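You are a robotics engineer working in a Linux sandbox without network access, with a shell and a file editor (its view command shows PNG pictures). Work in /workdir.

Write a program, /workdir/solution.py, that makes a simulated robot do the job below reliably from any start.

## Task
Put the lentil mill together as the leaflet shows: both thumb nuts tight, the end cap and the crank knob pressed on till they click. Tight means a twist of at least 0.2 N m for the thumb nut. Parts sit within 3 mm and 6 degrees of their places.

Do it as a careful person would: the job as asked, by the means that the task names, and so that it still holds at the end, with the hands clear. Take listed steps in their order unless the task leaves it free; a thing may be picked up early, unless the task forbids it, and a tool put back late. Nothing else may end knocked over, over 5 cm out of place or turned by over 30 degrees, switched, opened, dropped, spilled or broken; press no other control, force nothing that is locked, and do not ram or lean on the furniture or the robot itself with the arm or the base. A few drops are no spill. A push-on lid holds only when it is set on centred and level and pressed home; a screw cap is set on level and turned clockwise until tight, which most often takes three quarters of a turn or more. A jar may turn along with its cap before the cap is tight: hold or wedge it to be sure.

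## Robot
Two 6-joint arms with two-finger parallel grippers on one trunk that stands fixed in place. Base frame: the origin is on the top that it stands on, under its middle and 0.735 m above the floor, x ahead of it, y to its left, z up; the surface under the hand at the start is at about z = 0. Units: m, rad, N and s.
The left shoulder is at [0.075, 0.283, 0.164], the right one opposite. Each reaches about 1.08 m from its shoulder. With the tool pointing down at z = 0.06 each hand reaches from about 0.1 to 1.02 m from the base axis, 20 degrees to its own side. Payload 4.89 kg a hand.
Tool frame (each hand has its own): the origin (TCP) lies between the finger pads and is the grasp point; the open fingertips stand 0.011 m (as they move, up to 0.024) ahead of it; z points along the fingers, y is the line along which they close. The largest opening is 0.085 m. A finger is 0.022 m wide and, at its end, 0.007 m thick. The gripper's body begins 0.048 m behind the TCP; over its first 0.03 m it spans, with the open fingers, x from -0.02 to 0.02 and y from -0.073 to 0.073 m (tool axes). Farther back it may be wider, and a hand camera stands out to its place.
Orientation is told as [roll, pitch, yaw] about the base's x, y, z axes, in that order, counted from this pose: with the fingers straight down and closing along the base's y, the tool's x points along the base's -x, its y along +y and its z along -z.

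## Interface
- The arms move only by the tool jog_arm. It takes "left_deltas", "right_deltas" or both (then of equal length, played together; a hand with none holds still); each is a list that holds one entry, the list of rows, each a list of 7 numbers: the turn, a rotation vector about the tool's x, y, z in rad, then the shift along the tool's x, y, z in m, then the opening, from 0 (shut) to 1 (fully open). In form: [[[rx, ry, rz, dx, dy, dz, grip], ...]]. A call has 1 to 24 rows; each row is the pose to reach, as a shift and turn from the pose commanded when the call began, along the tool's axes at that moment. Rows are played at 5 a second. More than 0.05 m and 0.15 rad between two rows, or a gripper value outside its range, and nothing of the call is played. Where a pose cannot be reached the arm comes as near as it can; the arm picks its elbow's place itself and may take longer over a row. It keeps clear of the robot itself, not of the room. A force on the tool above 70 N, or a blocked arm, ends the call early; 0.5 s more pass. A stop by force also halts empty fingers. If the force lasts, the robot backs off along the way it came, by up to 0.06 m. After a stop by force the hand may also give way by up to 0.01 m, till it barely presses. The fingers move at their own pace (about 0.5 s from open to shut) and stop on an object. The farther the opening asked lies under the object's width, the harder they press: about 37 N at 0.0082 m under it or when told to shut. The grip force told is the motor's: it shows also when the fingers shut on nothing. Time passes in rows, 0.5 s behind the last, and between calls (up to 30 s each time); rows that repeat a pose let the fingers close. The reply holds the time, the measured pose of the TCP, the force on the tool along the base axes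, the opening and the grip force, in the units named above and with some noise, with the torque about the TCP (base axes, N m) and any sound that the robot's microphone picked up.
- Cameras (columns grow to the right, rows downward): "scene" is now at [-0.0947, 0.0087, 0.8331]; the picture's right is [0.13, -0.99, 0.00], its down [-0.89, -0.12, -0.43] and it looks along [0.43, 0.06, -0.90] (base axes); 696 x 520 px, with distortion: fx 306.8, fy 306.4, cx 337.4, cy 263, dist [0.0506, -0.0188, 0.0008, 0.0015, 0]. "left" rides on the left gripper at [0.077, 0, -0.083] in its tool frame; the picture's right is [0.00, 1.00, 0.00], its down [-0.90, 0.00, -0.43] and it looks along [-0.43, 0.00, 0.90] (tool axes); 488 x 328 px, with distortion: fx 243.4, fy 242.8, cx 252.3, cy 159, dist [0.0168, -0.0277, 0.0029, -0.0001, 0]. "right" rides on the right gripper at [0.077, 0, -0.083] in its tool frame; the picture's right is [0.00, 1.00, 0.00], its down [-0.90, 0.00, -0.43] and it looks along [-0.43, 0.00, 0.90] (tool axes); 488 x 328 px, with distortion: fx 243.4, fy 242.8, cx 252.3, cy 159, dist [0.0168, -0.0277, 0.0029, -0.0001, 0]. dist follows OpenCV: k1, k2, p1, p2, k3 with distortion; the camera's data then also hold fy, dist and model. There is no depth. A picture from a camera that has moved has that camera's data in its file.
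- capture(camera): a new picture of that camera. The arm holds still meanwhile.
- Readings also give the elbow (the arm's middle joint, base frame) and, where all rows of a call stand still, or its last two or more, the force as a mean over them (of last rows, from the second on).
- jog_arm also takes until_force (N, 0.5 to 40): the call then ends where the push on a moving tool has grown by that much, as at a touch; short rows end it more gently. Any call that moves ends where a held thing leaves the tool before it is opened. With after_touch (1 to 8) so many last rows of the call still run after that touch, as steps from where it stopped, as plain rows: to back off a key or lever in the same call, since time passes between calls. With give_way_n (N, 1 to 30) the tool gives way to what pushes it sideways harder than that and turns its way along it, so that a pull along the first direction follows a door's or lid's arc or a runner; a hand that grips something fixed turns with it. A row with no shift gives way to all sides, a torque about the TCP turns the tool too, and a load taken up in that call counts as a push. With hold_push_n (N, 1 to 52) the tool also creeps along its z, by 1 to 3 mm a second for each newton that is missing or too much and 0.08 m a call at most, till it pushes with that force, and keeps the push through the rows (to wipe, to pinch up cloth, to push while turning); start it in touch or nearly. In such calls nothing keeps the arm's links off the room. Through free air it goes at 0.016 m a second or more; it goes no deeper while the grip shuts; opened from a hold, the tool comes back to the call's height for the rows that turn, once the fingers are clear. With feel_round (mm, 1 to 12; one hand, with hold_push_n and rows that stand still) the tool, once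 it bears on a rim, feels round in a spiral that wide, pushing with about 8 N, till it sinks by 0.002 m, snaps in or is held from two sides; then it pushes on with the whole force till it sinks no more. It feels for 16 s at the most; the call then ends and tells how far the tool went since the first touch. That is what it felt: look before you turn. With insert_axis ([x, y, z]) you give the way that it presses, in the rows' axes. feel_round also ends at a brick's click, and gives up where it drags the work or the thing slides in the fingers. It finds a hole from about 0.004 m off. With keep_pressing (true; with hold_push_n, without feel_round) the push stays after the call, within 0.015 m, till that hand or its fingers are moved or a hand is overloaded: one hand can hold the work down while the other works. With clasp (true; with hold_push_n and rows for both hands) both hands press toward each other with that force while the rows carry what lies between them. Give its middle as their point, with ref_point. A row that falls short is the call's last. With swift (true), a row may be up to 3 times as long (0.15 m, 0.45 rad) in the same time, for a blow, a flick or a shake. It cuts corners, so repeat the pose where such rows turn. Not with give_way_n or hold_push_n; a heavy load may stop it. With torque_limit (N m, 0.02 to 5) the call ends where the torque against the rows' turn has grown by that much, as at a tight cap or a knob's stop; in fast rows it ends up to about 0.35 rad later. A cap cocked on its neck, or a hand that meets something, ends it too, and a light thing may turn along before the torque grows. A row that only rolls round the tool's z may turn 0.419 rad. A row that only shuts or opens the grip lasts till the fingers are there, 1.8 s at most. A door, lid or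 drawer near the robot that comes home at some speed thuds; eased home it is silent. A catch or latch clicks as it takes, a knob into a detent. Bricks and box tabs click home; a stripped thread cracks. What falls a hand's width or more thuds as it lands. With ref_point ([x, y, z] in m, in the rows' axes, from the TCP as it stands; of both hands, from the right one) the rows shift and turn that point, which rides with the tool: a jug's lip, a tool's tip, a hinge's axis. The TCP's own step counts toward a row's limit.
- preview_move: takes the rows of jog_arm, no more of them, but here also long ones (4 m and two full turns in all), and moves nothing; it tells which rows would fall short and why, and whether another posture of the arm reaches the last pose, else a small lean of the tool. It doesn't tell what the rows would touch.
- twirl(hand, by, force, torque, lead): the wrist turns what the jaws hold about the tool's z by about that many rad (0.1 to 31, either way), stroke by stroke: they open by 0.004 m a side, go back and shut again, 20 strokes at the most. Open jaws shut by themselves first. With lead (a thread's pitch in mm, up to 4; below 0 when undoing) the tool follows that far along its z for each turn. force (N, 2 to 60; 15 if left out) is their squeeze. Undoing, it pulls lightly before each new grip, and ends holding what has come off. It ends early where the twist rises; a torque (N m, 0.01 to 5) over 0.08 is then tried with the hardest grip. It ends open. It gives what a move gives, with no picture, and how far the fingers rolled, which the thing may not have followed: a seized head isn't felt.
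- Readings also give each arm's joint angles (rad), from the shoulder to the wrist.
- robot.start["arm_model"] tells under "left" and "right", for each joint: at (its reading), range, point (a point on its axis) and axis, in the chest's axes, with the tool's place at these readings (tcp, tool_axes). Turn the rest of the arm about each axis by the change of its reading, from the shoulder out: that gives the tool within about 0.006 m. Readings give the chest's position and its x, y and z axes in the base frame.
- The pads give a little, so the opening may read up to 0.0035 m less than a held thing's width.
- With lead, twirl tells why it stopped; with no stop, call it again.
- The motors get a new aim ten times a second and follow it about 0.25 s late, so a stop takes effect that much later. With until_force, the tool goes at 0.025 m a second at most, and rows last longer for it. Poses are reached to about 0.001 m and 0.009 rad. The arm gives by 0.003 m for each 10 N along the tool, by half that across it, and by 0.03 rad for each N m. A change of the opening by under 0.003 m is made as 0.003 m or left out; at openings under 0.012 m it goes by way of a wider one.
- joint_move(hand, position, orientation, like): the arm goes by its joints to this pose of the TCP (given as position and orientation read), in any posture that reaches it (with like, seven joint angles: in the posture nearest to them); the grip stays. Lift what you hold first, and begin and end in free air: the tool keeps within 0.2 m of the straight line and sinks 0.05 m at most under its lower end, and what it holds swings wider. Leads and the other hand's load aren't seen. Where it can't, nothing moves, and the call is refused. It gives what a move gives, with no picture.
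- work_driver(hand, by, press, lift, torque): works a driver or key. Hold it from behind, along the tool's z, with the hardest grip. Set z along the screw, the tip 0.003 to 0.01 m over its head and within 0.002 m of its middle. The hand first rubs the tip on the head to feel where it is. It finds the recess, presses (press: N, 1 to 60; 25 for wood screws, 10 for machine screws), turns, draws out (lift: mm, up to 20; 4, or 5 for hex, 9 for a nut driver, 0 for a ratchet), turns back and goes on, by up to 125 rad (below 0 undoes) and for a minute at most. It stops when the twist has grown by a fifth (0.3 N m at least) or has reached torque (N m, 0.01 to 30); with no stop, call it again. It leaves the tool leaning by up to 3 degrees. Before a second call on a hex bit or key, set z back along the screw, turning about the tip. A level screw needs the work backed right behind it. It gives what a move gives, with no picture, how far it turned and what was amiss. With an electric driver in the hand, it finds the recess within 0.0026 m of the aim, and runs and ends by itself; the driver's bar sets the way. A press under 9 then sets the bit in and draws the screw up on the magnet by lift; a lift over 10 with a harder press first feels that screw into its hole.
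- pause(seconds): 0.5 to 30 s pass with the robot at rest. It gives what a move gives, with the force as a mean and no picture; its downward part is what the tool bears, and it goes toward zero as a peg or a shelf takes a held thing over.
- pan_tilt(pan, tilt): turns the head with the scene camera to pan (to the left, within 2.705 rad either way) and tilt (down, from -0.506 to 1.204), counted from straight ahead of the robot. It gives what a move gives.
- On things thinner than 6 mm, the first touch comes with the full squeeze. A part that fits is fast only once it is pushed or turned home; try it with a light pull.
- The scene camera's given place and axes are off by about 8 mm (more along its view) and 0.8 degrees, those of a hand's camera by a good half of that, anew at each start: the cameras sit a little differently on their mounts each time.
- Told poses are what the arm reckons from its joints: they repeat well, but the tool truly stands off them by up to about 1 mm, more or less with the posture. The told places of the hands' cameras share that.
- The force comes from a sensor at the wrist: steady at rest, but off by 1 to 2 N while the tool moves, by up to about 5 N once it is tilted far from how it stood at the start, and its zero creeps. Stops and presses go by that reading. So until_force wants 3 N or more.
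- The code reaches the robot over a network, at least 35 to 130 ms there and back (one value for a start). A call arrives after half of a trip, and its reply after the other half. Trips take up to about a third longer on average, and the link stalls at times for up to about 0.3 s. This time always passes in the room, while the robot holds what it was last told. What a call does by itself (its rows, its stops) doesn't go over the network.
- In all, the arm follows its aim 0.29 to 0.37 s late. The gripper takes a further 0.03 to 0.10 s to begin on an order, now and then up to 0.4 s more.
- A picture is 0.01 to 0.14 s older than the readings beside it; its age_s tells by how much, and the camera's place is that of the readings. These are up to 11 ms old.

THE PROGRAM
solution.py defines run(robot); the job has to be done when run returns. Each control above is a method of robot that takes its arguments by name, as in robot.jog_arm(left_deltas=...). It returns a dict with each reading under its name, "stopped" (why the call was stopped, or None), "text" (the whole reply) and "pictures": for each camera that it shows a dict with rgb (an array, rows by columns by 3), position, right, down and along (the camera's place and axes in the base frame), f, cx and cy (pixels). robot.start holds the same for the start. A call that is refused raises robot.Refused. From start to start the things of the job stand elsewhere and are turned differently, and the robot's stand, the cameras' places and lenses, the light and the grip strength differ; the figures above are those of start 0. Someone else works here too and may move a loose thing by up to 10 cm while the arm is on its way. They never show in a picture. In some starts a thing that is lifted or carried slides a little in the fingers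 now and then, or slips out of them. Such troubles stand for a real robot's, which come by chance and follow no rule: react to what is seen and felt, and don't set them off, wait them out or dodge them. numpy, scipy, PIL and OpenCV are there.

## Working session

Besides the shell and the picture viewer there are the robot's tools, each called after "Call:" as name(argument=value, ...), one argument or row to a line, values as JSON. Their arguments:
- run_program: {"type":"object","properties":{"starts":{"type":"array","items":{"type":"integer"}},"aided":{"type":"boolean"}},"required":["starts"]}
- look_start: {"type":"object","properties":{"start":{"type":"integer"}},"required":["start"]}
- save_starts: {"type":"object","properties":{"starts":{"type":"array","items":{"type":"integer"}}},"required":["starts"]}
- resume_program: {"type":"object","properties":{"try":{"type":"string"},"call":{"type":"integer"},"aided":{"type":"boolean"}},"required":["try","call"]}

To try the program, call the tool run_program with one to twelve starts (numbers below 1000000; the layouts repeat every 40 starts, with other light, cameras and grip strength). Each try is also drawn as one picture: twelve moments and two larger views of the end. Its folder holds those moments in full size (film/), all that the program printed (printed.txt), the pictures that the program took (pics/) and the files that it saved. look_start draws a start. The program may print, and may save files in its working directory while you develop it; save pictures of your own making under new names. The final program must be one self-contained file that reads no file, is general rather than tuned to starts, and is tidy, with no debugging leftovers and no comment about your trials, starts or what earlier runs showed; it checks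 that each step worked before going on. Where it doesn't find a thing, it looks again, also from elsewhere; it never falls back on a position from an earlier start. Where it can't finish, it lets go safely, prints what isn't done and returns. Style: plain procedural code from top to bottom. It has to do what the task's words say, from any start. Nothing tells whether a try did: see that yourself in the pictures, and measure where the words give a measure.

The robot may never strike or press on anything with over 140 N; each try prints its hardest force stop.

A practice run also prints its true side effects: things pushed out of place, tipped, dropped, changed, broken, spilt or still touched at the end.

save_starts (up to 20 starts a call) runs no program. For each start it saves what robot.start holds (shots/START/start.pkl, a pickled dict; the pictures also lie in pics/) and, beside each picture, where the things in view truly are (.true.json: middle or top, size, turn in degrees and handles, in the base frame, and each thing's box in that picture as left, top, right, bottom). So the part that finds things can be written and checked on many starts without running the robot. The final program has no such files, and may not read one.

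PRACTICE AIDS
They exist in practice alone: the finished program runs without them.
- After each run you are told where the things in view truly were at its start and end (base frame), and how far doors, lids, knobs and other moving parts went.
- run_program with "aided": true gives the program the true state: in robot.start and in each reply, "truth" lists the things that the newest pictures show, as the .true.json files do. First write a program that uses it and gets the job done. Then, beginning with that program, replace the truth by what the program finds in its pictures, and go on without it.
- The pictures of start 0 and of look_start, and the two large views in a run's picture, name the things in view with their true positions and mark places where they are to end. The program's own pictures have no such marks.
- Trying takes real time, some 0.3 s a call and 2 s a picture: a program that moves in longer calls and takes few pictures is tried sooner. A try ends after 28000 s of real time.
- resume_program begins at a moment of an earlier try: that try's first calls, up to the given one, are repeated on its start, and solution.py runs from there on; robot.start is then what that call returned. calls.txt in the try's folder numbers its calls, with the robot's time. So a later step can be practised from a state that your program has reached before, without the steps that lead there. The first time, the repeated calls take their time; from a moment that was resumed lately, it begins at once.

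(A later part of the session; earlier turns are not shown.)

```bash
cd /workdir; python3 - <<'E'
import json
for s in range(40):
    for c in ['scene','left','right']:
        t=json.load(open(f'shots/{s}/pics/000_{c}.true.json'))
        for th in t['things']:
            if 'size' not in th: print(s,c,th)
E
python3 - <<'E'
import pickle,numpy as np
from PIL import Image
s=pickle.load(open('/workdir/shots/1/start.pkl','rb'))
im=Image.fromarray(s['pictures']['scene']['rgb']).crop((240,105,410,225)).resize((1360,960),Image.LANCZOS)
im.save('/workdir/pics/leaf1.png')
E
```

```text
3 scene {'name': 'napkin', 'centre': [0.282, -0.594, 0.022], 'corners': [[0.171, -0.568, 0.001], [0.195, -0.643, 0.003], [0.389, -0.596, 0.006], [0.367, -0.539, 0.001]], 'top_z': 0.057, 'own_corners': [[0.389, -0.596, 0.006], [0.291, -0.558, 0.001], [0.171, -0.568, 0.001], [0.261, -0.652, 0.001]], 'lies_open': 0.16, 'box': [531, 248, 576, 292]}
3 left {'name': 'napkin', 'centre': [0.282, -0.594, 0.022], 'corners': [[0.171, -0.568, 0.001], [0.195, -0.643, 0.003], [0.389, -0.596, 0.006], [0.367, -0.539, 0.001]], 'top_z': 0.057, 'own_corners': [[0.389, -0.596, 0.006], [0.291, -0.558, 0.001], [0.171, -0.568, 0.001], [0.261, -0.652, 0.001]], 'lies_open': 0.16}
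3 right {'name': 'napkin', 'centre': [0.282, -0.594, 0.022], 'corners': [[0.171, -0.568, 0.001], [0.195, -0.643, 0.003], [0.389, -0.596, 0.006], [0.367, -0.539, 0.001]], 'top_z': 0.057, 'own_corners': [[0.389, -0.596, 0.006], [0.291, -0.558, 0.001], [0.171, -0.568, 0.001], [0.261, -0.652, 0.001]], 'lies_open': 0.16}
4 scene {'name': 'napkin', 'centre': [0.282, -0.594, 0.022], 'corners': [[0.171, -0.568, 0.001], [0.195, -0.643, 0.003], [0.389, -0.596, 0.006], [0.367, -0.539, 0.001]], 'top_z': 0.057, 'own_corners': [[0.389, -0.596, 0.006], [0.291, -0.558, 0.001], [0.171, -0.568, 0.001], [0.261, -0.652, 0.001]], 'lies_open': 0.16, 'box': [527, 207, 561, 248]}
4 left {'name': 'napkin', 'centre': [0.282, -0.594, 0.022], 'corners': [[0.171, -0.568, 0.001], [0.195, -0.643, 0.003], [0.389, -0.596, 0.006], [0.367, -0.539, 0.001]], 'top_z': 0.057, 'own_corners': [[0.389, -0.596, 0.006], [0.291, -0.558, 0.001], [0.171, -0.568, 0.001], [0.261, -0.652, 0.001]], 'lies_open': 0.16}
4 right {'name': 'napkin', 'centre': [0.282, -0.594, 0.022], 'corners': [[0.171, -0.568, 0.001], [0.195, -0.643, 0.003], [0.389, -0.596, 0.006], [0.367, -0.539, 0.001]], 'top_z': 0.057, 'own_corners': [[0.389, -0.596, 0.006], [0.291, -0.558, 0.001], [0.171, -0.568, 0.001], [0.261, -0.652, 0.001]], 'lies_open': 0.16, 'box': [26, -17, 103, 31]}
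6 scene {'name': 'napkin', 'centre': [0.282, -0.594, 0.022], 'corners': [[0.171, -0.568, 0.001], [0.195, -0.643, 0.003], [0.389, -0.596, 0.006], [0.367, -0.539, 0.001]], 'top_z': 0.057, 'own_corners': [[0.389, -0.596, 0.006], [0.291, -0.558, 0.001], [0.171, -0.568, 0.001], [0.261, -0.652, 0.001]], 'lies_open': 0.16, 'box': [505, 267, 543, 300]}
6 left {'name': 'napkin', 'centre': [0.282, -0.594, 0.022], 'corners': [[0.171, -0.568, 0.001], [0.195, -0.643, 0.003], [0.389, -0.596, 0.006], [0.367, -0.539, 0.001]], 'top_z': 0.057, 'own_corners': [[0.389, -0.596, 0.006], [0.291, -0.558, 0.001], [0.171, -0.568, 0.001], [0.261, -0.652, 0.001]], 'lies_open': 0.16}
6 right {'name': 'napkin', 'centre': [0.282, -0.594, 0.022], 'corners': [[0.171, -0.568, 0.001], [0.195, -0.643, 0.003], [0.389, -0.596, 0.006], [0.367, -0.539, 0.001]], 'top_z': 0.057, 'own_corners': [[0.389, -0.596, 0.006], [0.291, -0.558, 0.001], [0.171, -0.568, 0.001], [0.261, -0.652, 0.001]], 'lies_open': 0.16, 'box': [237, -19, 296, 27]}
7 scene {'name': 'napkin', 'centre': [0.282, -0.594, 0.022], 'corners': [[0.171, -0.568, 0.001], [0.195, -0.643, 0.003], [0.389, -0.596, 0.006], [0.367, -0.539, 0.001]], 'top_z': 0.057, 'own_corners': [[0.389, -0.596, 0.006], [0.291, -0.558, 0.001], [0.171, -0.568, 0.001], [0.261, -0.652, 0.001]], 'lies_open': 0.16, 'box': [546, 267, 591, 302]}
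7 left {'name': 'napkin', 'centre': [0.282, -0.594, 0.022], 'corners': [[0.171, -0.568, 0.001], [0.195, -0.643, 0.003], [0.389, -0.596, 0.006], [0.367, -0.539, 0.001]], 'top_z': 0.057, 'own_corners': [[0.389, -0.596, 0.006], [0.291, -0.558, 0.001], [0.171, -0.568, 0.001], [0.261, -0.652, 0.001]], 'lies_open': 0.16}
7 right {'name': 'napkin', 'centre': [0.282, -0.594, 0.022], 'corners': [[0.171, -0.568, 0.001], [0.195, -0.643, 0.003], [0.389, -0.596, 0.006], [0.367, -0.539, 0.001]], 'top_z': 0.057, 'own_corners': [[0.389, -0.596, 0.006], [0.291, -0.558, 0.001], [0.171, -0.568, 0.001], [0.261, -0.652, 0.001]], 'lies_open': 0.16, 'box': [202, -19, 219, -12]}
8 scene {'name': 'napkin', 'centre': [0.282, -0.744, 0.022], 'corners': [[0.171, -0.718, 0.001], [0.195, -0.793, 0.003], [0.389, -0.746, 0.006], [0.367, -0.689, 0.001]], 'top_z': 0.057, 'own_corners': [[0.389, -0.746, 0.006], [0.292, -0.708, 0.001], [0.171, -0.718, 0.001], [0.261, -0.802, 0.001]], 'lies_open': 0.16, 'box': [479, 191, 534, 246]}
8 left {'name': 'napkin', 'centre': [0.282, -0.744, 0.022], 'corners': [[0.171, -0.718, 0.001], [0.195, -0.793, 0.003], [0.389, -0.746, 0.006], [0.367, -0.689, 0.001]], 'top_z': 0.057, 'own_corners': [[0.389, -0.746, 0.006], [0.292, -0.708, 0.001], [0.171, -0.718, 0.001], [0.261, -0.802, 0.001]], 'lies_open': 0.16}
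8 right {'name': 'napkin', 'centre': [0.282, -0.744, 0.022], 'corners': [[0.171, -0.718, 0.001], [0.195, -0.793, 0.003], [0.389, -0.746, 0.006], [0.367, -0.689, 0.001]], 'top_z': 0.057, 'own_corners': [[0.389, -0.746, 0.006], [0.292, -0.708, 0.001], [0.171, -0.718, 0.001], [0.261, -0.802, 0.001]], 'lies_open': 0.16, 'box': [317, -19, 395, 117]}
9 scene {'name': 'napkin', 'centre': [0.282, -0.694, 0.022], 'corners': [[0.171, -0.668, 0.001], [0.195, -0.743, 0.003], [0.389, -0.696, 0.006], [0.367, -0.639, 0.001]], 'top_z': 0.057, 'own_corners': [[0.389, -0.696, 0.006], [0.292, -0.658, 0.001], [0.171, -0.668, 0.001], [0.261, -0.752, 0.001]], 'lies_open': 0.16, 'box': [511, 205, 584, 255]}
9 left {'name': 'napkin', 'centre': [0.282, -0.694, 0.022], 'corners': [[0.171, -0.668, 0.001], [0.195, -0.743, 0.003], [0.389, -0.696, 0.006], [0.367, -0.639, 0.001]], 'top_z': 0.057, 'own_corners': [[0.389, -0.696, 0.006], [0.292, -0.658, 0.001], [0.171, -0.668, 0.001], [0.261, -0.752, 0.001]], 'lies_open': 0.16}
9 right {'name': 'napkin', 'centre': [0.282, -0.694, 0.022], 'corners': [[0.171, -0.668, 0.001], [0.195, -0.743, 0.003], [0.389, -0.696, 0.006], [0.367, -0.639, 0.001]], 'top_z': 0.057, 'own_corners': [[0.389, -0.696, 0.006], [0.292, -0.658, 0.001], [0.171, -0.668, 0.001], [0.261, -0.752, 0.001]], 'lies_open': 0.16, 'box': [46, -18, 158, 99]}
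11 scene {'name': 'napkin', 'centre': [0.282, -0.594, 0.022], 'corners': [[0.171, -0.568, 0.001], [0.195, -0.643, 0.003], [0.389, -0.596, 0.006], [0.367, -0.539, 0.001]], 'top_z': 0.057, 'own_corners': [[0.389, -0.596, 0.006], [0.291, -0.558, 0.001], [0.171, -0.568, 0.001], [0.261, -0.652, 0.001]], 'lies_open': 0.16, 'box': [499, 247, 561, 306]}
11 left {'name': 'napkin', 'centre': [0.282, -0.594, 0.022], 'corners': [[0.171, -0.568, 0.001], [0.195, -0.643, 0.003], [0.389, -0.596, 0.006], [0.367, -0.539, 0.001]], 'top_z': 0.057, 'own_corners': [[0.389, -0.596, 0.006], [0.291, -0.558, 0.001], [0.171, -0.568, 0.001], [0.261, -0.652, 0.001]], 'lies_open': 0.16}
11 right {'name': 'napkin', 'centre': [0.282, -0.594, 0.022], 'corners': [[0.171, -0.568, 0.001], [0.195, -0.643, 0.003], [0.389, -0.596, 0.006], [0.367, -0.539, 0.001]], 'top_z': 0.057, 'own_corners': [[0.389, -0.596, 0.006], [0.291, -0.558, 0.001], [0.171, -0.568, 0.001], [0.261, -0.652, 0.001]], 'lies_open': 0.16, 'box': [165, -19, 210, 2]}
13 scene {'name': 'napkin', 'centre': [0.281, -0.494, 0.022], 'corners': [[0.171, -0.468, 0.001], [0.195, -0.543, 0.003], [0.389, -0.496, 0.006], [0.366, -0.44, 0.001]], 'top_z': 0.057, 'own_corners': [[0.389, -0.496, 0.006], [0.291, -0.458, 0.001], [0.171, -0.468, 0.001], [0.26, -0.552, 0.001]], 'lies_open': 0.16, 'box': [508, 280, 544, 311]}
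13 left {'name': 'napkin', 'centre': [0.281, -0.494, 0.022], 'corners': [[0.171, -0.468, 0.001], [0.195, -0.543, 0.003], [0.389, -0.496, 0.006], [0.366, -0.44, 0.001]], 'top_z': 0.057, 'own_corners': [[0.389, -0.496, 0.006], [0.291, -0.458, 0.001], [0.171, -0.468, 0.001], [0.26, -0.552, 0.001]], 'lies_open': 0.16}
13 right {'name': 'napkin', 'centre': [0.281, -0.494, 0.022], 'corners': [[0.171, -0.468, 0.001], [0.195, -0.543, 0.003], [0.389, -0.496, 0.006], [0.366, -0.44, 0.001]], 'top_z': 0.057, 'own_corners': [[0.389, -0.496, 0.006], [0.291, -0.458, 0.001], [0.171, -0.468, 0.001], [0.26, -0.552, 0.001]], 'lies_open': 0.16}
17 scene {'name': 'napkin', 'centre': [0.282, -0.644, 0.022], 'corners': [[0.171, -0.618, 0.001], [0.195, -0.693, 0.003], [0.389, -0.646, 0.006], [0.367, -0.589, 0.001]], 'top_z': 0.057, 'own_corners': [[0.389, -0.646, 0.006], [0.291, -0.608, 0.001], [0.171, -0.618, 0.001], [0.261, -0.702, 0.001]], 'lies_open': 0.16}
17 left {'name': 'napkin', 'centre': [0.282, -0.644, 0.022], 'corners': [[0.171, -0.618, 0.001], [0.195, -0.693, 0.003], [0.389, -0.646, 0.006], [0.367, -0.589, 0.001]], 'top_z': 0.057, 'own_corners': [[0.389, -0.646, 0.006], [0.291, -0.608, 0.001], [0.171, -0.618, 0.001], [0.261, -0.702, 0.001]], 'lies_open': 0.16}
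17 right {'name': 'napkin', 'centre': [0.282, -0.644, 0.022], 'corners': [[0.171, -0.618, 0.001], [0.195, -0.693, 0.003], [0.389, -0.646, 0.006], [0.367, -0.589, 0.001]], 'top_z': 0.057, 'own_corners': [[0.389, -0.646, 0.006], [0.291, -0.608, 0.001], [0.171, -0.618, 0.001], [0.261, -0.702, 0.001]], 'lies_open': 0.16, 'box': [39, -18, 128, 38]}
22 scene {'name': 'napkin', 'centre': [0.282, -0.694, 0.022], 'corners': [[0.171, -0.668, 0.001], [0.195, -0.743, 0.003], [0.389, -0.696, 0.006], [0.367, -0.639, 0.001]], 'top_z': 0.057, 'own_corners': [[0.389, -0.696, 0.006], [0.292, -0.658, 0.001], [0.171, -0.668, 0.001], [0.261, -0.752, 0.001]], 'lies_open': 0.16, 'box': [534, 286, 552, 293]}
22 left {'name': 'napkin', 'centre': [0.282, -0.694, 0.022], 'corners': [[0.171, -0.668, 0.001], [0.195, -0.743, 0.003], [0.389, -0.696, 0.006], [0.367, -0.639, 0.001]], 'top_z': 0.057, 'own_corners': [[0.389, -0.696, 0.006], [0.292, -0.658, 0.001], [0.171, -0.668, 0.001], [0.261, -0.752, 0.001]], 'lies_open': 0.16}
22 right {'name': 'napkin', 'centre': [0.282, -0.694, 0.022], 'corners': [[0.171, -0.668, 0.001], [0.195, -0.743, 0.003], [0.389, -0.696, 0.006], [0.367, -0.639, 0.001]], 'top_z': 0.057, 'own_corners': [[0.389, -0.696, 0.006], [0.292, -0.658, 0.001], [0.171, -0.668, 0.001], [0.261, -0.752, 0.001]], 'lies_open': 0.16, 'box': [92, -18, 155, 23]}
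26 scene {'name': 'napkin', 'centre': [0.282, -0.694, 0.022], 'corners': [[0.171, -0.668, 0.001], [0.195, -0.743, 0.003], [0.389, -0.696, 0.006], [0.367, -0.639, 0.001]], 'top_z': 0.057, 'own_corners': [[0.389, -0.696, 0.006], [0.292, -0.658, 0.001], [0.171, -0.668, 0.001], [0.261, -0.752, 0.001]], 'lies_open': 0.16, 'box': [505, 217, 563, 279]}
26 left {'name': 'napkin', 'centre': [0.282, -0.694, 0.022], 'corners': [[0.171, -0.668, 0.001], [0.195, -0.743, 0.003], [0.389, -0.696, 0.006], [0.367, -0.639, 0.001]], 'top_z': 0.057, 'own_corners': [[0.389, -0.696, 0.006], [0.292, -0.658, 0.001], [0.171, -0.668, 0.001], [0.261, -0.752, 0.001]], 'lies_open': 0.16}
26 right {'name': 'napkin', 'centre': [0.282, -0.694, 0.022], 'corners': [[0.171, -0.668, 0.001], [0.195, -0.743, 0.003], [0.389, -0.696, 0.006], [0.367, -0.639, 0.001]], 'top_z': 0.057, 'own_corners': [[0.389, -0.696, 0.006], [0.292, -0.658, 0.001], [0.171, -0.668, 0.001], [0.261, -0.752, 0.001]], 'lies_open': 0.16, 'box': [258, 0, 327, 138]}
29 scene {'name': 'napkin', 'centre': [0.282, -0.594, 0.022], 'corners': [[0.171, -0.568, 0.001], [0.195, -0.643, 0.003], [0.389, -0.596, 0.006], [0.367, -0.539, 0.001]], 'top_z': 0.057, 'own_corners': [[0.389, -0.596, 0.006], [0.291, -0.558, 0.001], [0.171, -0.568, 0.001], [0.261, -0.652, 0.001]], 'lies_open': 0.16}
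29 left {'name': 'napkin', 'centre': [0.282, -0.594, 0.022], 'corners': [[0.171, -0.568, 0.001], [0.195, -0.643, 0.003], [0.389, -0.596, 0.006], [0.367, -0.539, 0.001]], 'top_z': 0.057, 'own_corners': [[0.389, -0.596, 0.006], [0.291, -0.558, 0.001], [0.171, -0.568, 0.001], [0.261, -0.652, 0.001]], 'lies_open': 0.16}
29 right {'name': 'napkin', 'centre': [0.282, -0.594, 0.022], 'corners': [[0.171, -0.568, 0.001], [0.195, -0.643, 0.003], [0.389, -0.596, 0.006], [0.367, -0.539, 0.001]], 'top_z': 0.057, 'own_corners': [[0.389, -0.596, 0.006], [0.291, -0.558, 0.001], [0.171, -0.568, 0.001], [0.261, -0.652, 0.001]], 'lies_open': 0.16, 'box': [107, -19, 167, 15]}
30 scene {'name': 'napkin', 'centre': [0.282, -0.544, 0.022], 'corners': [[0.171, -0.518, 0.001], [0.195, -0.593, 0.003], [0.389, -0.546, 0.006], [0.367, -0.489, 0.001]], 'top_z': 0.057, 'own_corners': [[0.389, -0.546, 0.006], [0.291, -0.508, 0.001], [0.171, -0.518, 0.001], [0.261, -0.602, 0.001]], 'lies_open': 0.16, 'box': [525, 277, 566, 306]}
30 left {'name': 'napkin', 'centre': [0.282, -0.544, 0.022], 'corners': [[0.171, -0.518, 0.001], [0.195, -0.593, 0.003], [0.389, -0.546, 0.006], [0.367, -0.489, 0.001]], 'top_z': 0.057, 'own_corners': [[0.389, -0.546, 0.006], [0.291, -0.508, 0.001], [0.171, -0.518, 0.001], [0.261, -0.602, 0.001]], 'lies_open': 0.16}
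30 right {'name': 'napkin', 'centre': [0.282, -0.544, 0.022], 'corners': [[0.171, -0.518, 0.001], [0.195, -0.593, 0.003], [0.389, -0.546, 0.006], [0.367, -0.489, 0.001]], 'top_z': 0.057, 'own_corners': [[0.389, -0.546, 0.006], [0.291, -0.508, 0.001], [0.171, -0.518, 0.001], [0.261, -0.602, 0.001]], 'lies_open': 0.16}
32 scene {'name': 'napkin', 'centre': [0.282, -0.644, 0.021], 'corners': [[0.171, -0.618, 0.001], [0.194, -0.693, 0.004], [0.389, -0.646, 0.006], [0.367, -0.589, 0.001]], 'top_z': 0.057, 'own_corners': [[0.389, -0.646, 0.006], [0.292, -0.608, 0.001], [0.171, -0.618, 0.001], [0.261, -0.702, 0.001]], 'lies_open': 0.16, 'box': [491, 251, 531, 295]}
32 left {'name': 'napkin', 'centre': [0.282, -0.644, 0.021], 'corners': [[0.171, -0.618, 0.001], [0.194, -0.693, 0.004], [0.389, -0.646, 0.006], [0.367, -0.589, 0.001]], 'top_z': 0.057, 'own_corners': [[0.389, -0.646, 0.006], [0.292, -0.608, 0.001], [0.171, -0.618, 0.001], [0.261, -0.702, 0.001]], 'lies_open': 0.16}
32 right {'name': 'napkin', 'centre': [0.282, -0.644, 0.021], 'corners': [[0.171, -0.618, 0.001], [0.194, -0.693, 0.004], [0.389, -0.646, 0.006], [0.367, -0.589, 0.001]], 'top_z': 0.057, 'own_corners': [[0.389, -0.646, 0.006], [0.292, -0.608, 0.001], [0.171, -0.618, 0.001], [0.261, -0.702, 0.001]], 'lies_open': 0.16, 'box': [192, -19, 208, -12]}
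34 scene {'name': 'napkin', 'centre': [0.282, -0.694, 0.022], 'corners': [[0.171, -0.668, 0.001], [0.195, -0.743, 0.003], [0.389, -0.696, 0.006], [0.367, -0.639, 0.001]], 'top_z': 0.057, 'own_corners': [[0.389, -0.696, 0.006], [0.292, -0.658, 0.001], [0.171, -0.668, 0.001], [0.261, -0.752, 0.001]], 'lies_open': 0.16, 'box': [403, 142, 461, 189]}
34 left {'name': 'napkin', 'centre': [0.282, -0.694, 0.022], 'corners': [[0.171, -0.668, 0.001], [0.195, -0.743, 0.003], [0.389, -0.696, 0.006], [0.367, -0.639, 0.001]], 'top_z': 0.057, 'own_corners': [[0.389, -0.696, 0.006], [0.292, -0.658, 0.001], [0.171, -0.668, 0.001], [0.261, -0.752, 0.001]], 'lies_open': 0.16}
34 right {'name': 'napkin', 'centre': [0.282, -0.694, 0.022], 'corners': [[0.171, -0.668, 0.001], [0.195, -0.743, 0.003], [0.389, -0.696, 0.006], [0.367, -0.639, 0.001]], 'top_z': 0.057, 'own_corners': [[0.389, -0.696, 0.006], [0.292, -0.658, 0.001], [0.171, -0.668, 0.001], [0.261, -0.752, 0.001]], 'lies_open': 0.16, 'box': [242, 3, 308, 133]}
36 scene {'name': 'napkin', 'centre': [0.281, -0.594, 0.022], 'corners': [[0.171, -0.568, 0.001], [0.195, -0.643, 0.003], [0.389, -0.596, 0.006], [0.366, -0.54, 0.001]], 'top_z': 0.057, 'own_corners': [[0.389, -0.596, 0.006], [0.291, -0.558, 0.001], [0.171, -0.568, 0.001], [0.26, -0.652, 0.001]], 'lies_open': 0.16, 'box': [472, 221, 481, 235]}
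36 left {'name': 'napkin', 'centre': [0.281, -0.594, 0.022], 'corners': [[0.171, -0.568, 0.001], [0.195, -0.643, 0.003], [0.389, -0.596, 0.006], [0.366, -0.54, 0.001]], 'top_z': 0.057, 'own_corners': [[0.389, -0.596, 0.006], [0.291, -0.558, 0.001], [0.171, -0.568, 0.001], [0.26, -0.652, 0.001]], 'lies_open': 0.16}
36 right {'name': 'napkin', 'centre': [0.281, -0.594, 0.022], 'corners': [[0.171, -0.568, 0.001], [0.195, -0.643, 0.003], [0.389, -0.596, 0.006], [0.366, -0.54, 0.001]], 'top_z': 0.057, 'own_corners': [[0.389, -0.596, 0.006], [0.291, -0.558, 0.001], [0.171, -0.568, 0.001], [0.26, -0.652, 0.001]], 'lies_open': 0.16, 'box': [79, -18, 132, 10]}
39 scene {'name': 'napkin', 'centre': [0.282, -0.744, 0.022], 'corners': [[0.171, -0.718, 0.001], [0.195, -0.793, 0.003], [0.389, -0.746, 0.006], [0.367, -0.689, 0.001]], 'top_z': 0.057, 'own_corners': [[0.389, -0.746, 0.006], [0.292, -0.708, 0.001], [0.171, -0.718, 0.001], [0.261, -0.802, 0.001]], 'lies_open': 0.16, 'box': [561, 216, 625, 281]}
39 left {'name': 'napkin', 'centre': [0.282, -0.744, 0.022], 'corners': [[0.171, -0.718, 0.001], [0.195, -0.793, 0.003], [0.389, -0.746, 0.006], [0.367, -0.689, 0.001]], 'top_z': 0.057, 'own_corners': [[0.389, -0.746, 0.006], [0.292, -0.708, 0.001], [0.171, -0.718, 0.001], [0.261, -0.802, 0.001]], 'lies_open': 0.16}
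39 right {'name': 'napkin', 'centre': [0.282, -0.744, 0.022], 'corners': [[0.171, -0.718, 0.001], [0.195, -0.793, 0.003], [0.389, -0.746, 0.006], [0.367, -0.689, 0.001]], 'top_z': 0.057, 'own_corners': [[0.389, -0.746, 0.006], [0.292, -0.708, 0.001], [0.171, -0.718, 0.001], [0.261, -0.802, 0.001]], 'lies_open': 0.16, 'box': [319, 77, 386, 197]}
```

View /workdir/pics/leaf1.png

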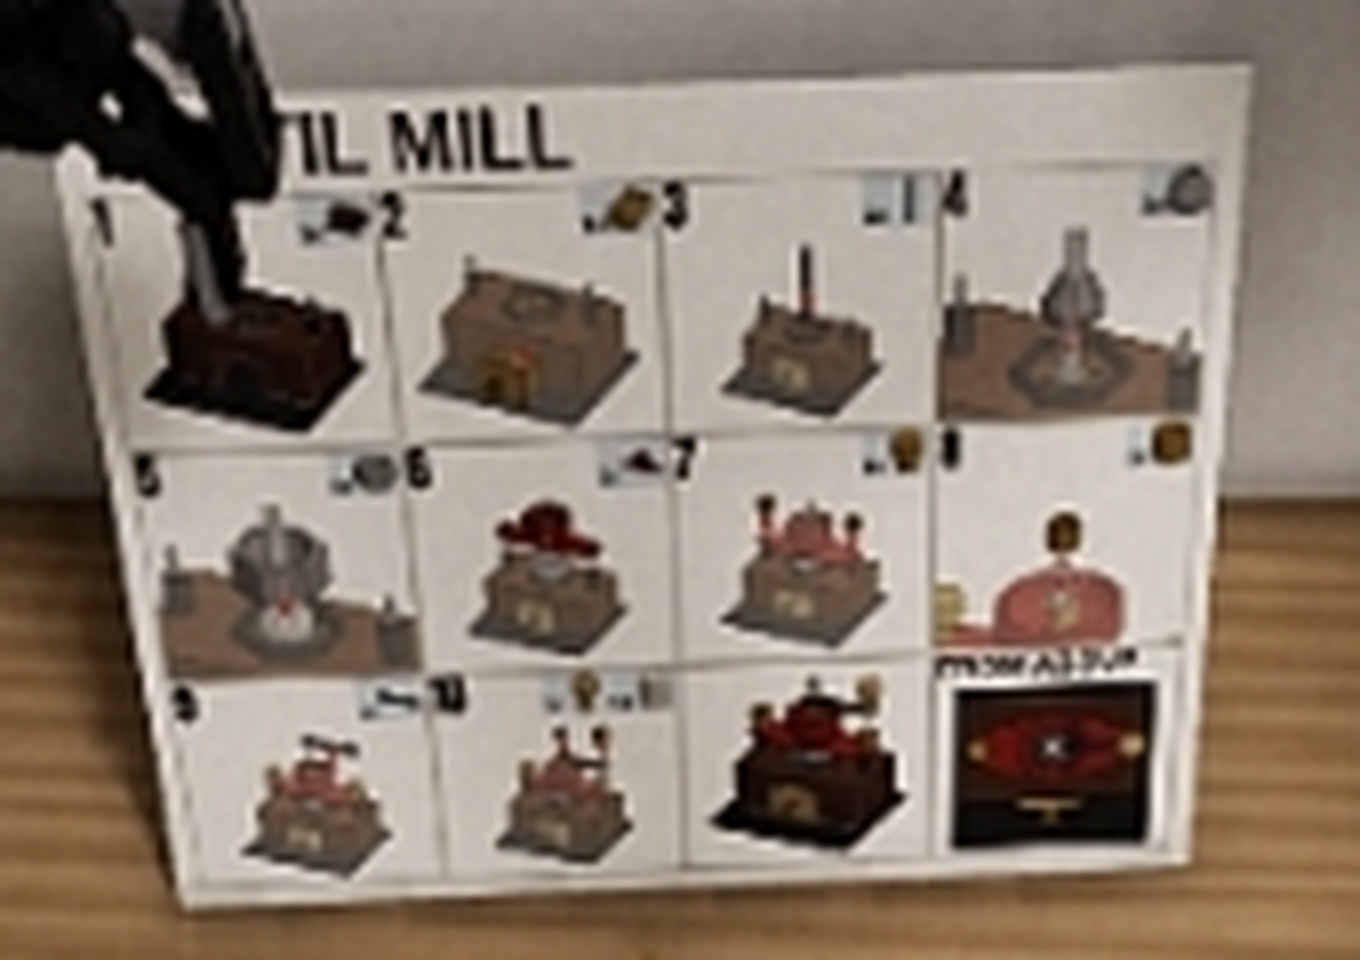

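```bash
cd /workdir; mkdir -p dev; cat > dev/base.py <<'E'
import math, pickle
import numpy as np
import cv2
from scipy.spatial.transform import Rotation as Rot

DOWN = np.diag([-1.0, 1.0, -1.0])
def rx(a): return Rot.from_rotvec([a,0,0]).as_matrix()
def ry(a): return Rot.from_rotvec([0,a,0]).as_matrix()
def rz(a): return Rot.from_rotvec([0,0,a]).as_matrix()
def tool_R(rpy): return Rot.from_euler('xyz', rpy).as_matrix() @ DOWN
class S: pass
def init(robot):
    S.robot = robot; S.last = robot.start
    S.grip = {h: min(1.0, robot.start[h+'_gripper_width']/0.085) for h in ('left','right')}
    S.shots = []
def pose(h):
    return np.array(S.last[h+'_position']), tool_R(S.last[h+'_orientation'])
def note(r):
    S.last = r
    if r['stopped']: print('  stopped:', r['stopped'])
    return r
def move(h, p=None, R=None, g=None, step=0.04, astep=0.13, hold=0, **kw):
    p0, R0 = pose(h)
    p = p0 if p is None else np.array(p, float); R = R0 if R is None else R
    if g is not None: S.grip[h] = min(1, g/0.085)
    for _ in range(5):
        p0, R0 = pose(h)
        d = R0.T @ (p-p0); w = Rot.from_matrix(R0.T @ R).as_rotvec()
        n = max(1, math.ceil(np.linalg.norm(d)/step), math.ceil(np.linalg.norm(w)/astep))
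        rows = [[*(w*k/n), *(d*k/n), S.grip[h]] for k in range(1, n+1)]
        rows += [rows[-1]]*hold
        r = note(S.robot.jog_arm(**{h+'_deltas': [[list(map(float,x)) for x in rows[:24]]]}, **kw))
        if len(rows) <= 24 or r['stopped']: break
    return r
def snap(cam, tag=''):
    r = note(S.robot.capture(camera=cam))
    S.shots.append(dict(tag=tag, cam=cam, pic=r['pictures'][cam], truth=r.get('truth'), reading={k:v for k,v in r.items() if k not in('pictures','truth','text')}))
    return r['pictures'][cam]
def save(name='shots.pkl'):
    pickle.dump(S.shots, open(name,'wb'))
CAM_P = np.array([0.077,0,-0.083]); CAM_A = np.array([-0.4305,0,0.9026])
def look(h, target, R, dist, tag=''):
    p = np.array(target) - R @ (CAM_P + CAM_A*dist)
    move(h, p, R)
    return snap(h, tag)
def truth(name, r=None):
    t = (r or S.robot.start)['truth']
    if isinstance(t, dict): t = t.get('things', t)
    return [x for x in t if x['name']==name]
E
cat > dev/ex1.py <<'E'
def run(robot):
    init(robot)
    print(type(robot.start['truth']), str(robot.start['truth'])[:300])
    print([m for m in dir(robot) if not m.startswith('_')])
    import os; print(os.getcwd())
    lf = np.array(truth('lentil mill leaflet')[0]['centre'])
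    R = ry(-0.55) @ DOWN
    r = move('left', [0.45,0.4,0.35])
    print(r['text'], r.keys(), r['pictures'].keys())
    move('right', [0.40,-0.1,0.40], R)
    for s, in_z in ((0.19,0),(0.11,1),(0.05,2)):
        for y in (-0.1, 0.1):
            t = np.array([0.525+0.134*s/0.265, lf[1]+y, s])
            RR = R if s>0.1 else ry(-0.2)@DOWN
            look('right', t, RR, 0.19 if s>0.1 else 0.21, 'leaf')
    move('right', [0.40,-0.05,0.25], DOWN)
    b = np.array(truth('mill body')[0]['centre'])
    look('right', b+[0,0,0.03], DOWN, 0.22, 'body')
    look('right', b+[0,0,0.03], ry(0.44)@DOWN, 0.2, 'body')
    look('right', b+[0,0,0.03], rz(1.2)@DOWN, 0.22, 'body')
    look('right', b+[-0.05,0,0.0], ry(-0.3)@DOWN, 0.22, 'body')
    save()
E
cat dev/base.py dev/ex1.py > solution.py
```

```text
(no output)
```

Call:
run_program(
  starts=[1],
  aided=true,
)

```text
start 1: the program crashed; ended at 6 s after 4 calls; force stops 0; side effects: none; picture: runs/004_start1/film.png
truly, at the start (base frame, m): mill body middle [0.306, -0.01, 0.056], turned -88.0 degrees; flour drawer middle [0.362, 0.433, 0.031], turned 125.0 degrees; mill spindle middle [0.318, 0.232, 0.071], turned -87.0 degrees; grinding cone middle [0.309, 0.14, 0.012], turned 162.0 degrees; grinding ring middle [0.401, 0.217, 0.023], turned 2.0 degrees; mill hopper middle [0.51, -0.337, 0.029], turned -14.0 degrees; spacer sleeve middle [0.477, 0.038, 0.006], turned -62.0 degrees; mill crank middle [0.335, -0.333, 0.021], turned -87.0 degrees; thumb nut middle [0.427, -0.078, 0.013], turned 25.0 degrees; thumb nut middle [0.316, -0.141, 0.013], turned 131.0 degrees; wooden crank knob middle [0.15, -0.197, 0.012], turned 126.0 degrees; lentil mill leaflet middle [0.62, 0.026, 0.133],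 turned -87.0 degrees; mill parts board middle [0.314, 0.312, 0.013], turned -87.0 degrees; mill parts board middle [0.33, -0.336, 0.005], turned -87.0 degrees
truly, at the end (base frame, m): mill body middle [0.306, -0.01, 0.056], turned -88.0 degrees; flour drawer middle [0.362, 0.433, 0.031], turned 125.0 degrees; mill spindle middle [0.318, 0.232, 0.071], turned -87.0 degrees; grinding cone middle [0.309, 0.14, 0.012], turned 162.0 degrees; grinding ring middle [0.401, 0.217, 0.023], turned 2.0 degrees; mill hopper middle [0.51, -0.337, 0.029], turned -14.0 degrees; spacer sleeve middle [0.477, 0.038, 0.006], turned -62.0 degrees; mill crank middle [0.335, -0.333, 0.021], turned -87.0 degrees; thumb nut middle [0.427, -0.078, 0.013], turned 25.0 degrees; thumb nut middle [0.316, -0.141, 0.013], turned 131.0 degrees; spindle end cap middle [0.301, -0.499, 0.01], turned -168.0 degrees; wooden crank knob middle [0.15, -0.197, 0.012], turned 126.0 degrees; lentil mill leaflet middle [0.62, 0.026, 0.133], turned -87.0 degrees; mill parts board middle [0.314, 0.312, 0.013], turned -87.0 degrees; mill parts board middle [0.33, -0.336, 0.005], turned -87.0 degrees
<class 'list'> [{'name': 'mill body', 'centre': [0.306, -0.01, 0.056], 'size': [0.19, 0.16, 0.112], 'yaw': -88.0, 'tilt': 0, 'foot_top_z': [0.0, 0.112]}, {'name': 'flour drawer', 'centre': [0.362, 0.433, 0.031], 'size': [0.06, 0.114, 0.042], 'yaw': 125.0, 'tilt': 0, 'foot_top_z': [0.01, 0.052]}, {'name': 'mill spi
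['Refused', 'start']
/workdir/runs/004_start1
clock: 2.0
left_position: [0.4498, 0.3999, 0.3502]
left_orientation: [-0.003, -0.002, 0.0]
left_force: [-0.3, 0.3, 0.5]
left_torque: [-0.03, -0.05, -0.02]
left_gripper_width: 0.0852
left_gripper_force: 0.0
left_joint angles: [-0.302, -0.3, 0.0, 1.815, 1.515, 1.566, -0.302]
left_elbow: [-0.058, 0.376, 0.5701]
right_position: [0.6104, -0.2714, 0.3296]
right_orientation: [0.0, 0.0, 0.0]
right_force: [0.0, 0.1, -0.2]
right_torque: [0.0, -0.01, 0.0]
right_gripper_width: 0.0852
right_gripper_force: 0.2
right_joint angles: [0.026, 0.147, 0.0, 1.456, 1.602, 1.571, 0.026]
right_elbow: [0.1221, -0.4108, 0.5841]
left joints allow a turn about the tool's z of: [2.618, -3.316]
chest position: [0.0, -0.0001, 0.1639]
chest axes: [[1.0, 0.0001, 0.0], [-0.0001, 1.0, 0.0], [0.0, 0.0, 1.0]]
head pan, tilt: [-0.023, 1.084] dict_keys(['stopped', 'text', 'clock', 'left_position', 'left_orientation', 'left_force', 'left_torque', 'left_gripper_width', 'left_gripper_force', 'left_joint angles', 'left_elbow', 'right_position', 'right_orientation', 'right_force', 'right_torque', 'right_gripper_width', 'right_gripper_force', 'right_joint angles', 'right_elbow', "left joints allow a turn about the tool's z of", 'chest position', 'chest axes', 'head pan, tilt', 'truth', 'pictures']) dict_keys([])
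Traceback (most recent call last):
  File "solution.py", line 64, in run
    look('right', t, RR, 0.19 if s>0.1 else 0.21, 'leaf')
    ~~~~^^^^^^^^^^^^^^^^^^^^^^^^^^^^^^^^^^^^^^^^^^^^^^^^^
  File "solution.py", line 44, in look
    move(h, p, R)
    ~~~~^^^^^^^^^
  File "solution.py", line 23, in move
    p0, R0 = pose(h)
             ~~~~^^^
  File "solution.py", line 17, in pose
    return np.array(S.last[h+'_position']), tool_R(S.last[h+'_orientation'])
                    ~~~~~~^^^^^^^^^^^^^^^
KeyError: 'right_position'
```

```bash
cd /workdir; python3 - <<'E'
s=open('dev/base.py').read()
s=s.replace("S.robot = robot; S.last = robot.start","S.robot = robot; S.last = dict(robot.start)").replace("    S.last = r\n","    S.last.update(r)\n").replace("for k,v in r.items() if k not in","for k,v in S.last.items() if k not in").replace("('pictures','truth','text')","('pictures','truth','text','arm_model')")
open('dev/base.py','w').write(s)
s=open('dev/ex1.py').read()
s='\n'.join(l for l in s.split('\n') if 'print' not in l)
s=s.replace("    save()","    print(S.last['text'])\n    save()")
open('dev/ex1.py','w').write(s)
E
cat dev/base.py dev/ex1.py > solution.py
```

```text
(no output)
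```

Call:
run_program(
  starts=[1],
  aided=true,
)

```text
start 1: the program ran to its end; ended at 28 s after 23 calls; force stops 0; side effects: none; picture: runs/005_start1/film.png
truly, at the start (base frame, m): mill body middle [0.306, -0.01, 0.056], turned -88.0 degrees; flour drawer middle [0.362, 0.433, 0.031], turned 125.0 degrees; mill spindle middle [0.318, 0.232, 0.071], turned -87.0 degrees; grinding cone middle [0.309, 0.14, 0.012], turned 162.0 degrees; grinding ring middle [0.401, 0.217, 0.023], turned 2.0 degrees; mill hopper middle [0.51, -0.337, 0.029], turned -14.0 degrees; spacer sleeve middle [0.477, 0.038, 0.006], turned -62.0 degrees; mill crank middle [0.335, -0.333, 0.021], turned -87.0 degrees; thumb nut middle [0.427, -0.078, 0.013], turned 25.0 degrees; thumb nut middle [0.316, -0.141, 0.013], turned 131.0 degrees; wooden crank knob middle [0.15, -0.197, 0.012], turned 126.0 degrees; lentil mill leaflet middle [0.62, 0.026, 0.133], turned -87.0 degrees; mill parts board middle [0.314, 0.312, 0.013], turned -87.0 degrees; mill parts board middle [0.33, -0.336, 0.005], turned -87.0 degrees
truly, at the end (base frame, m): mill body middle [0.306, -0.01, 0.056], turned -88.0 degrees; flour drawer middle [0.362, 0.433, 0.031], turned 125.0 degrees; mill spindle middle [0.318, 0.232, 0.071], turned -87.0 degrees; grinding cone middle [0.309, 0.14, 0.012], turned 162.0 degrees; grinding ring middle [0.401, 0.217, 0.023], turned 2.0 degrees; mill hopper middle [0.51, -0.337, 0.029], turned -14.0 degrees; spacer sleeve middle [0.477, 0.038, 0.006], turned -62.0 degrees; mill crank middle [0.335, -0.333, 0.021], turned -87.0 degrees; thumb nut middle [0.427, -0.078, 0.013], turned 25.0 degrees; thumb nut middle [0.316, -0.141, 0.013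], turned 131.0 degrees; spindle end cap middle [0.301, -0.499, 0.01], turned -168.0 degrees; wooden crank knob middle [0.15, -0.197, 0.012], turned 126.0 degrees; mill parts board middle [0.314, 0.312, 0.013], turned -87.0 degrees; mill parts board middle [0.33, -0.336, 0.005], turned -87.0 degrees; lentil mill leaflet middle [0.62, 0.026, 0.133], turned -87.0 degrees
taken
```

```bash
cd /workdir; ls runs/005_start1 runs/005_start1/pics | head -60; cat > tools/mont.py <<'E'
import pickle,sys,numpy as np,cv2
# usage: mont.py shots.pkl out.png cols scale idx... [rot]
def mont(ims,cols):
    h=max(i.shape[0] for i in ims); w=max(i.shape[1] for i in ims)
    rows=(len(ims)+cols-1)//cols
    M=np.zeros((rows*h,cols*w,3),np.uint8)
    for k,i in enumerate(ims): M[k//cols*h:k//cols*h+i.shape[0],k%cols*w:k%cols*w+i.shape[1]]=i
    return M
if __name__=='__main__':
    a=sys.argv
    sh=pickle.load(open(a[1],'rb')); cols=int(a[3]); sc=float(a[4])
    rot='rot' in a; gam='gam' in a
    crop=[x for x in a if x.startswith('crop=')]
    idx=[int(x) for x in a[5:] if x.lstrip('-').isdigit()] or range(len(sh))
    ims=[]
    for i in idx:
        im=sh[i]['pic']['rgb']
        if crop:
            l,t,r,b=map(int,crop[0][5:].split(',')); im=im[t:b,l:r]
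        if gam: im=(255*(im/255.)**0.6).astype(np.uint8)
        if rot: im=im[::-1,::-1]
        im=cv2.resize(im,None,fx=sc,fy=sc,interpolation=cv2.INTER_CUBIC)
        cv2.putText(im,f"{i} {sh[i]['tag']}",(3,14),0,0.45,(0,255,0),1)
        ims.append(im)
    cv2.imwrite(a[2],mont(ims,cols)[:,:,::-1])
E
python3 tools/mont.py runs/005_start1/shots.pkl pics/a.png 2 1.9 1 0 3 2 rot;python3 tools/mont.py runs/005_start1/shots.pkl pics/b.png 2 1.9 5 4 6 7 rot gam
```

```text
runs/005_start1:
calls.txt
film
film.png
pics
printed.txt
shots.pkl
solution.py

runs/005_start1/pics:
000_left.json
000_left.png
000_right.json
000_right.png
000_scene.json
000_scene.png
005_right.json
005_right.png
007_right.json
007_right.png
009_right.json
009_right.png
012_right.json
012_right.png
014_right.json
014_right.png
016_right.json
016_right.png
020_right.json
020_right.png
022_right.json
022_right.png
025_right.json
025_right.png
027_right.json
027_right.png
```

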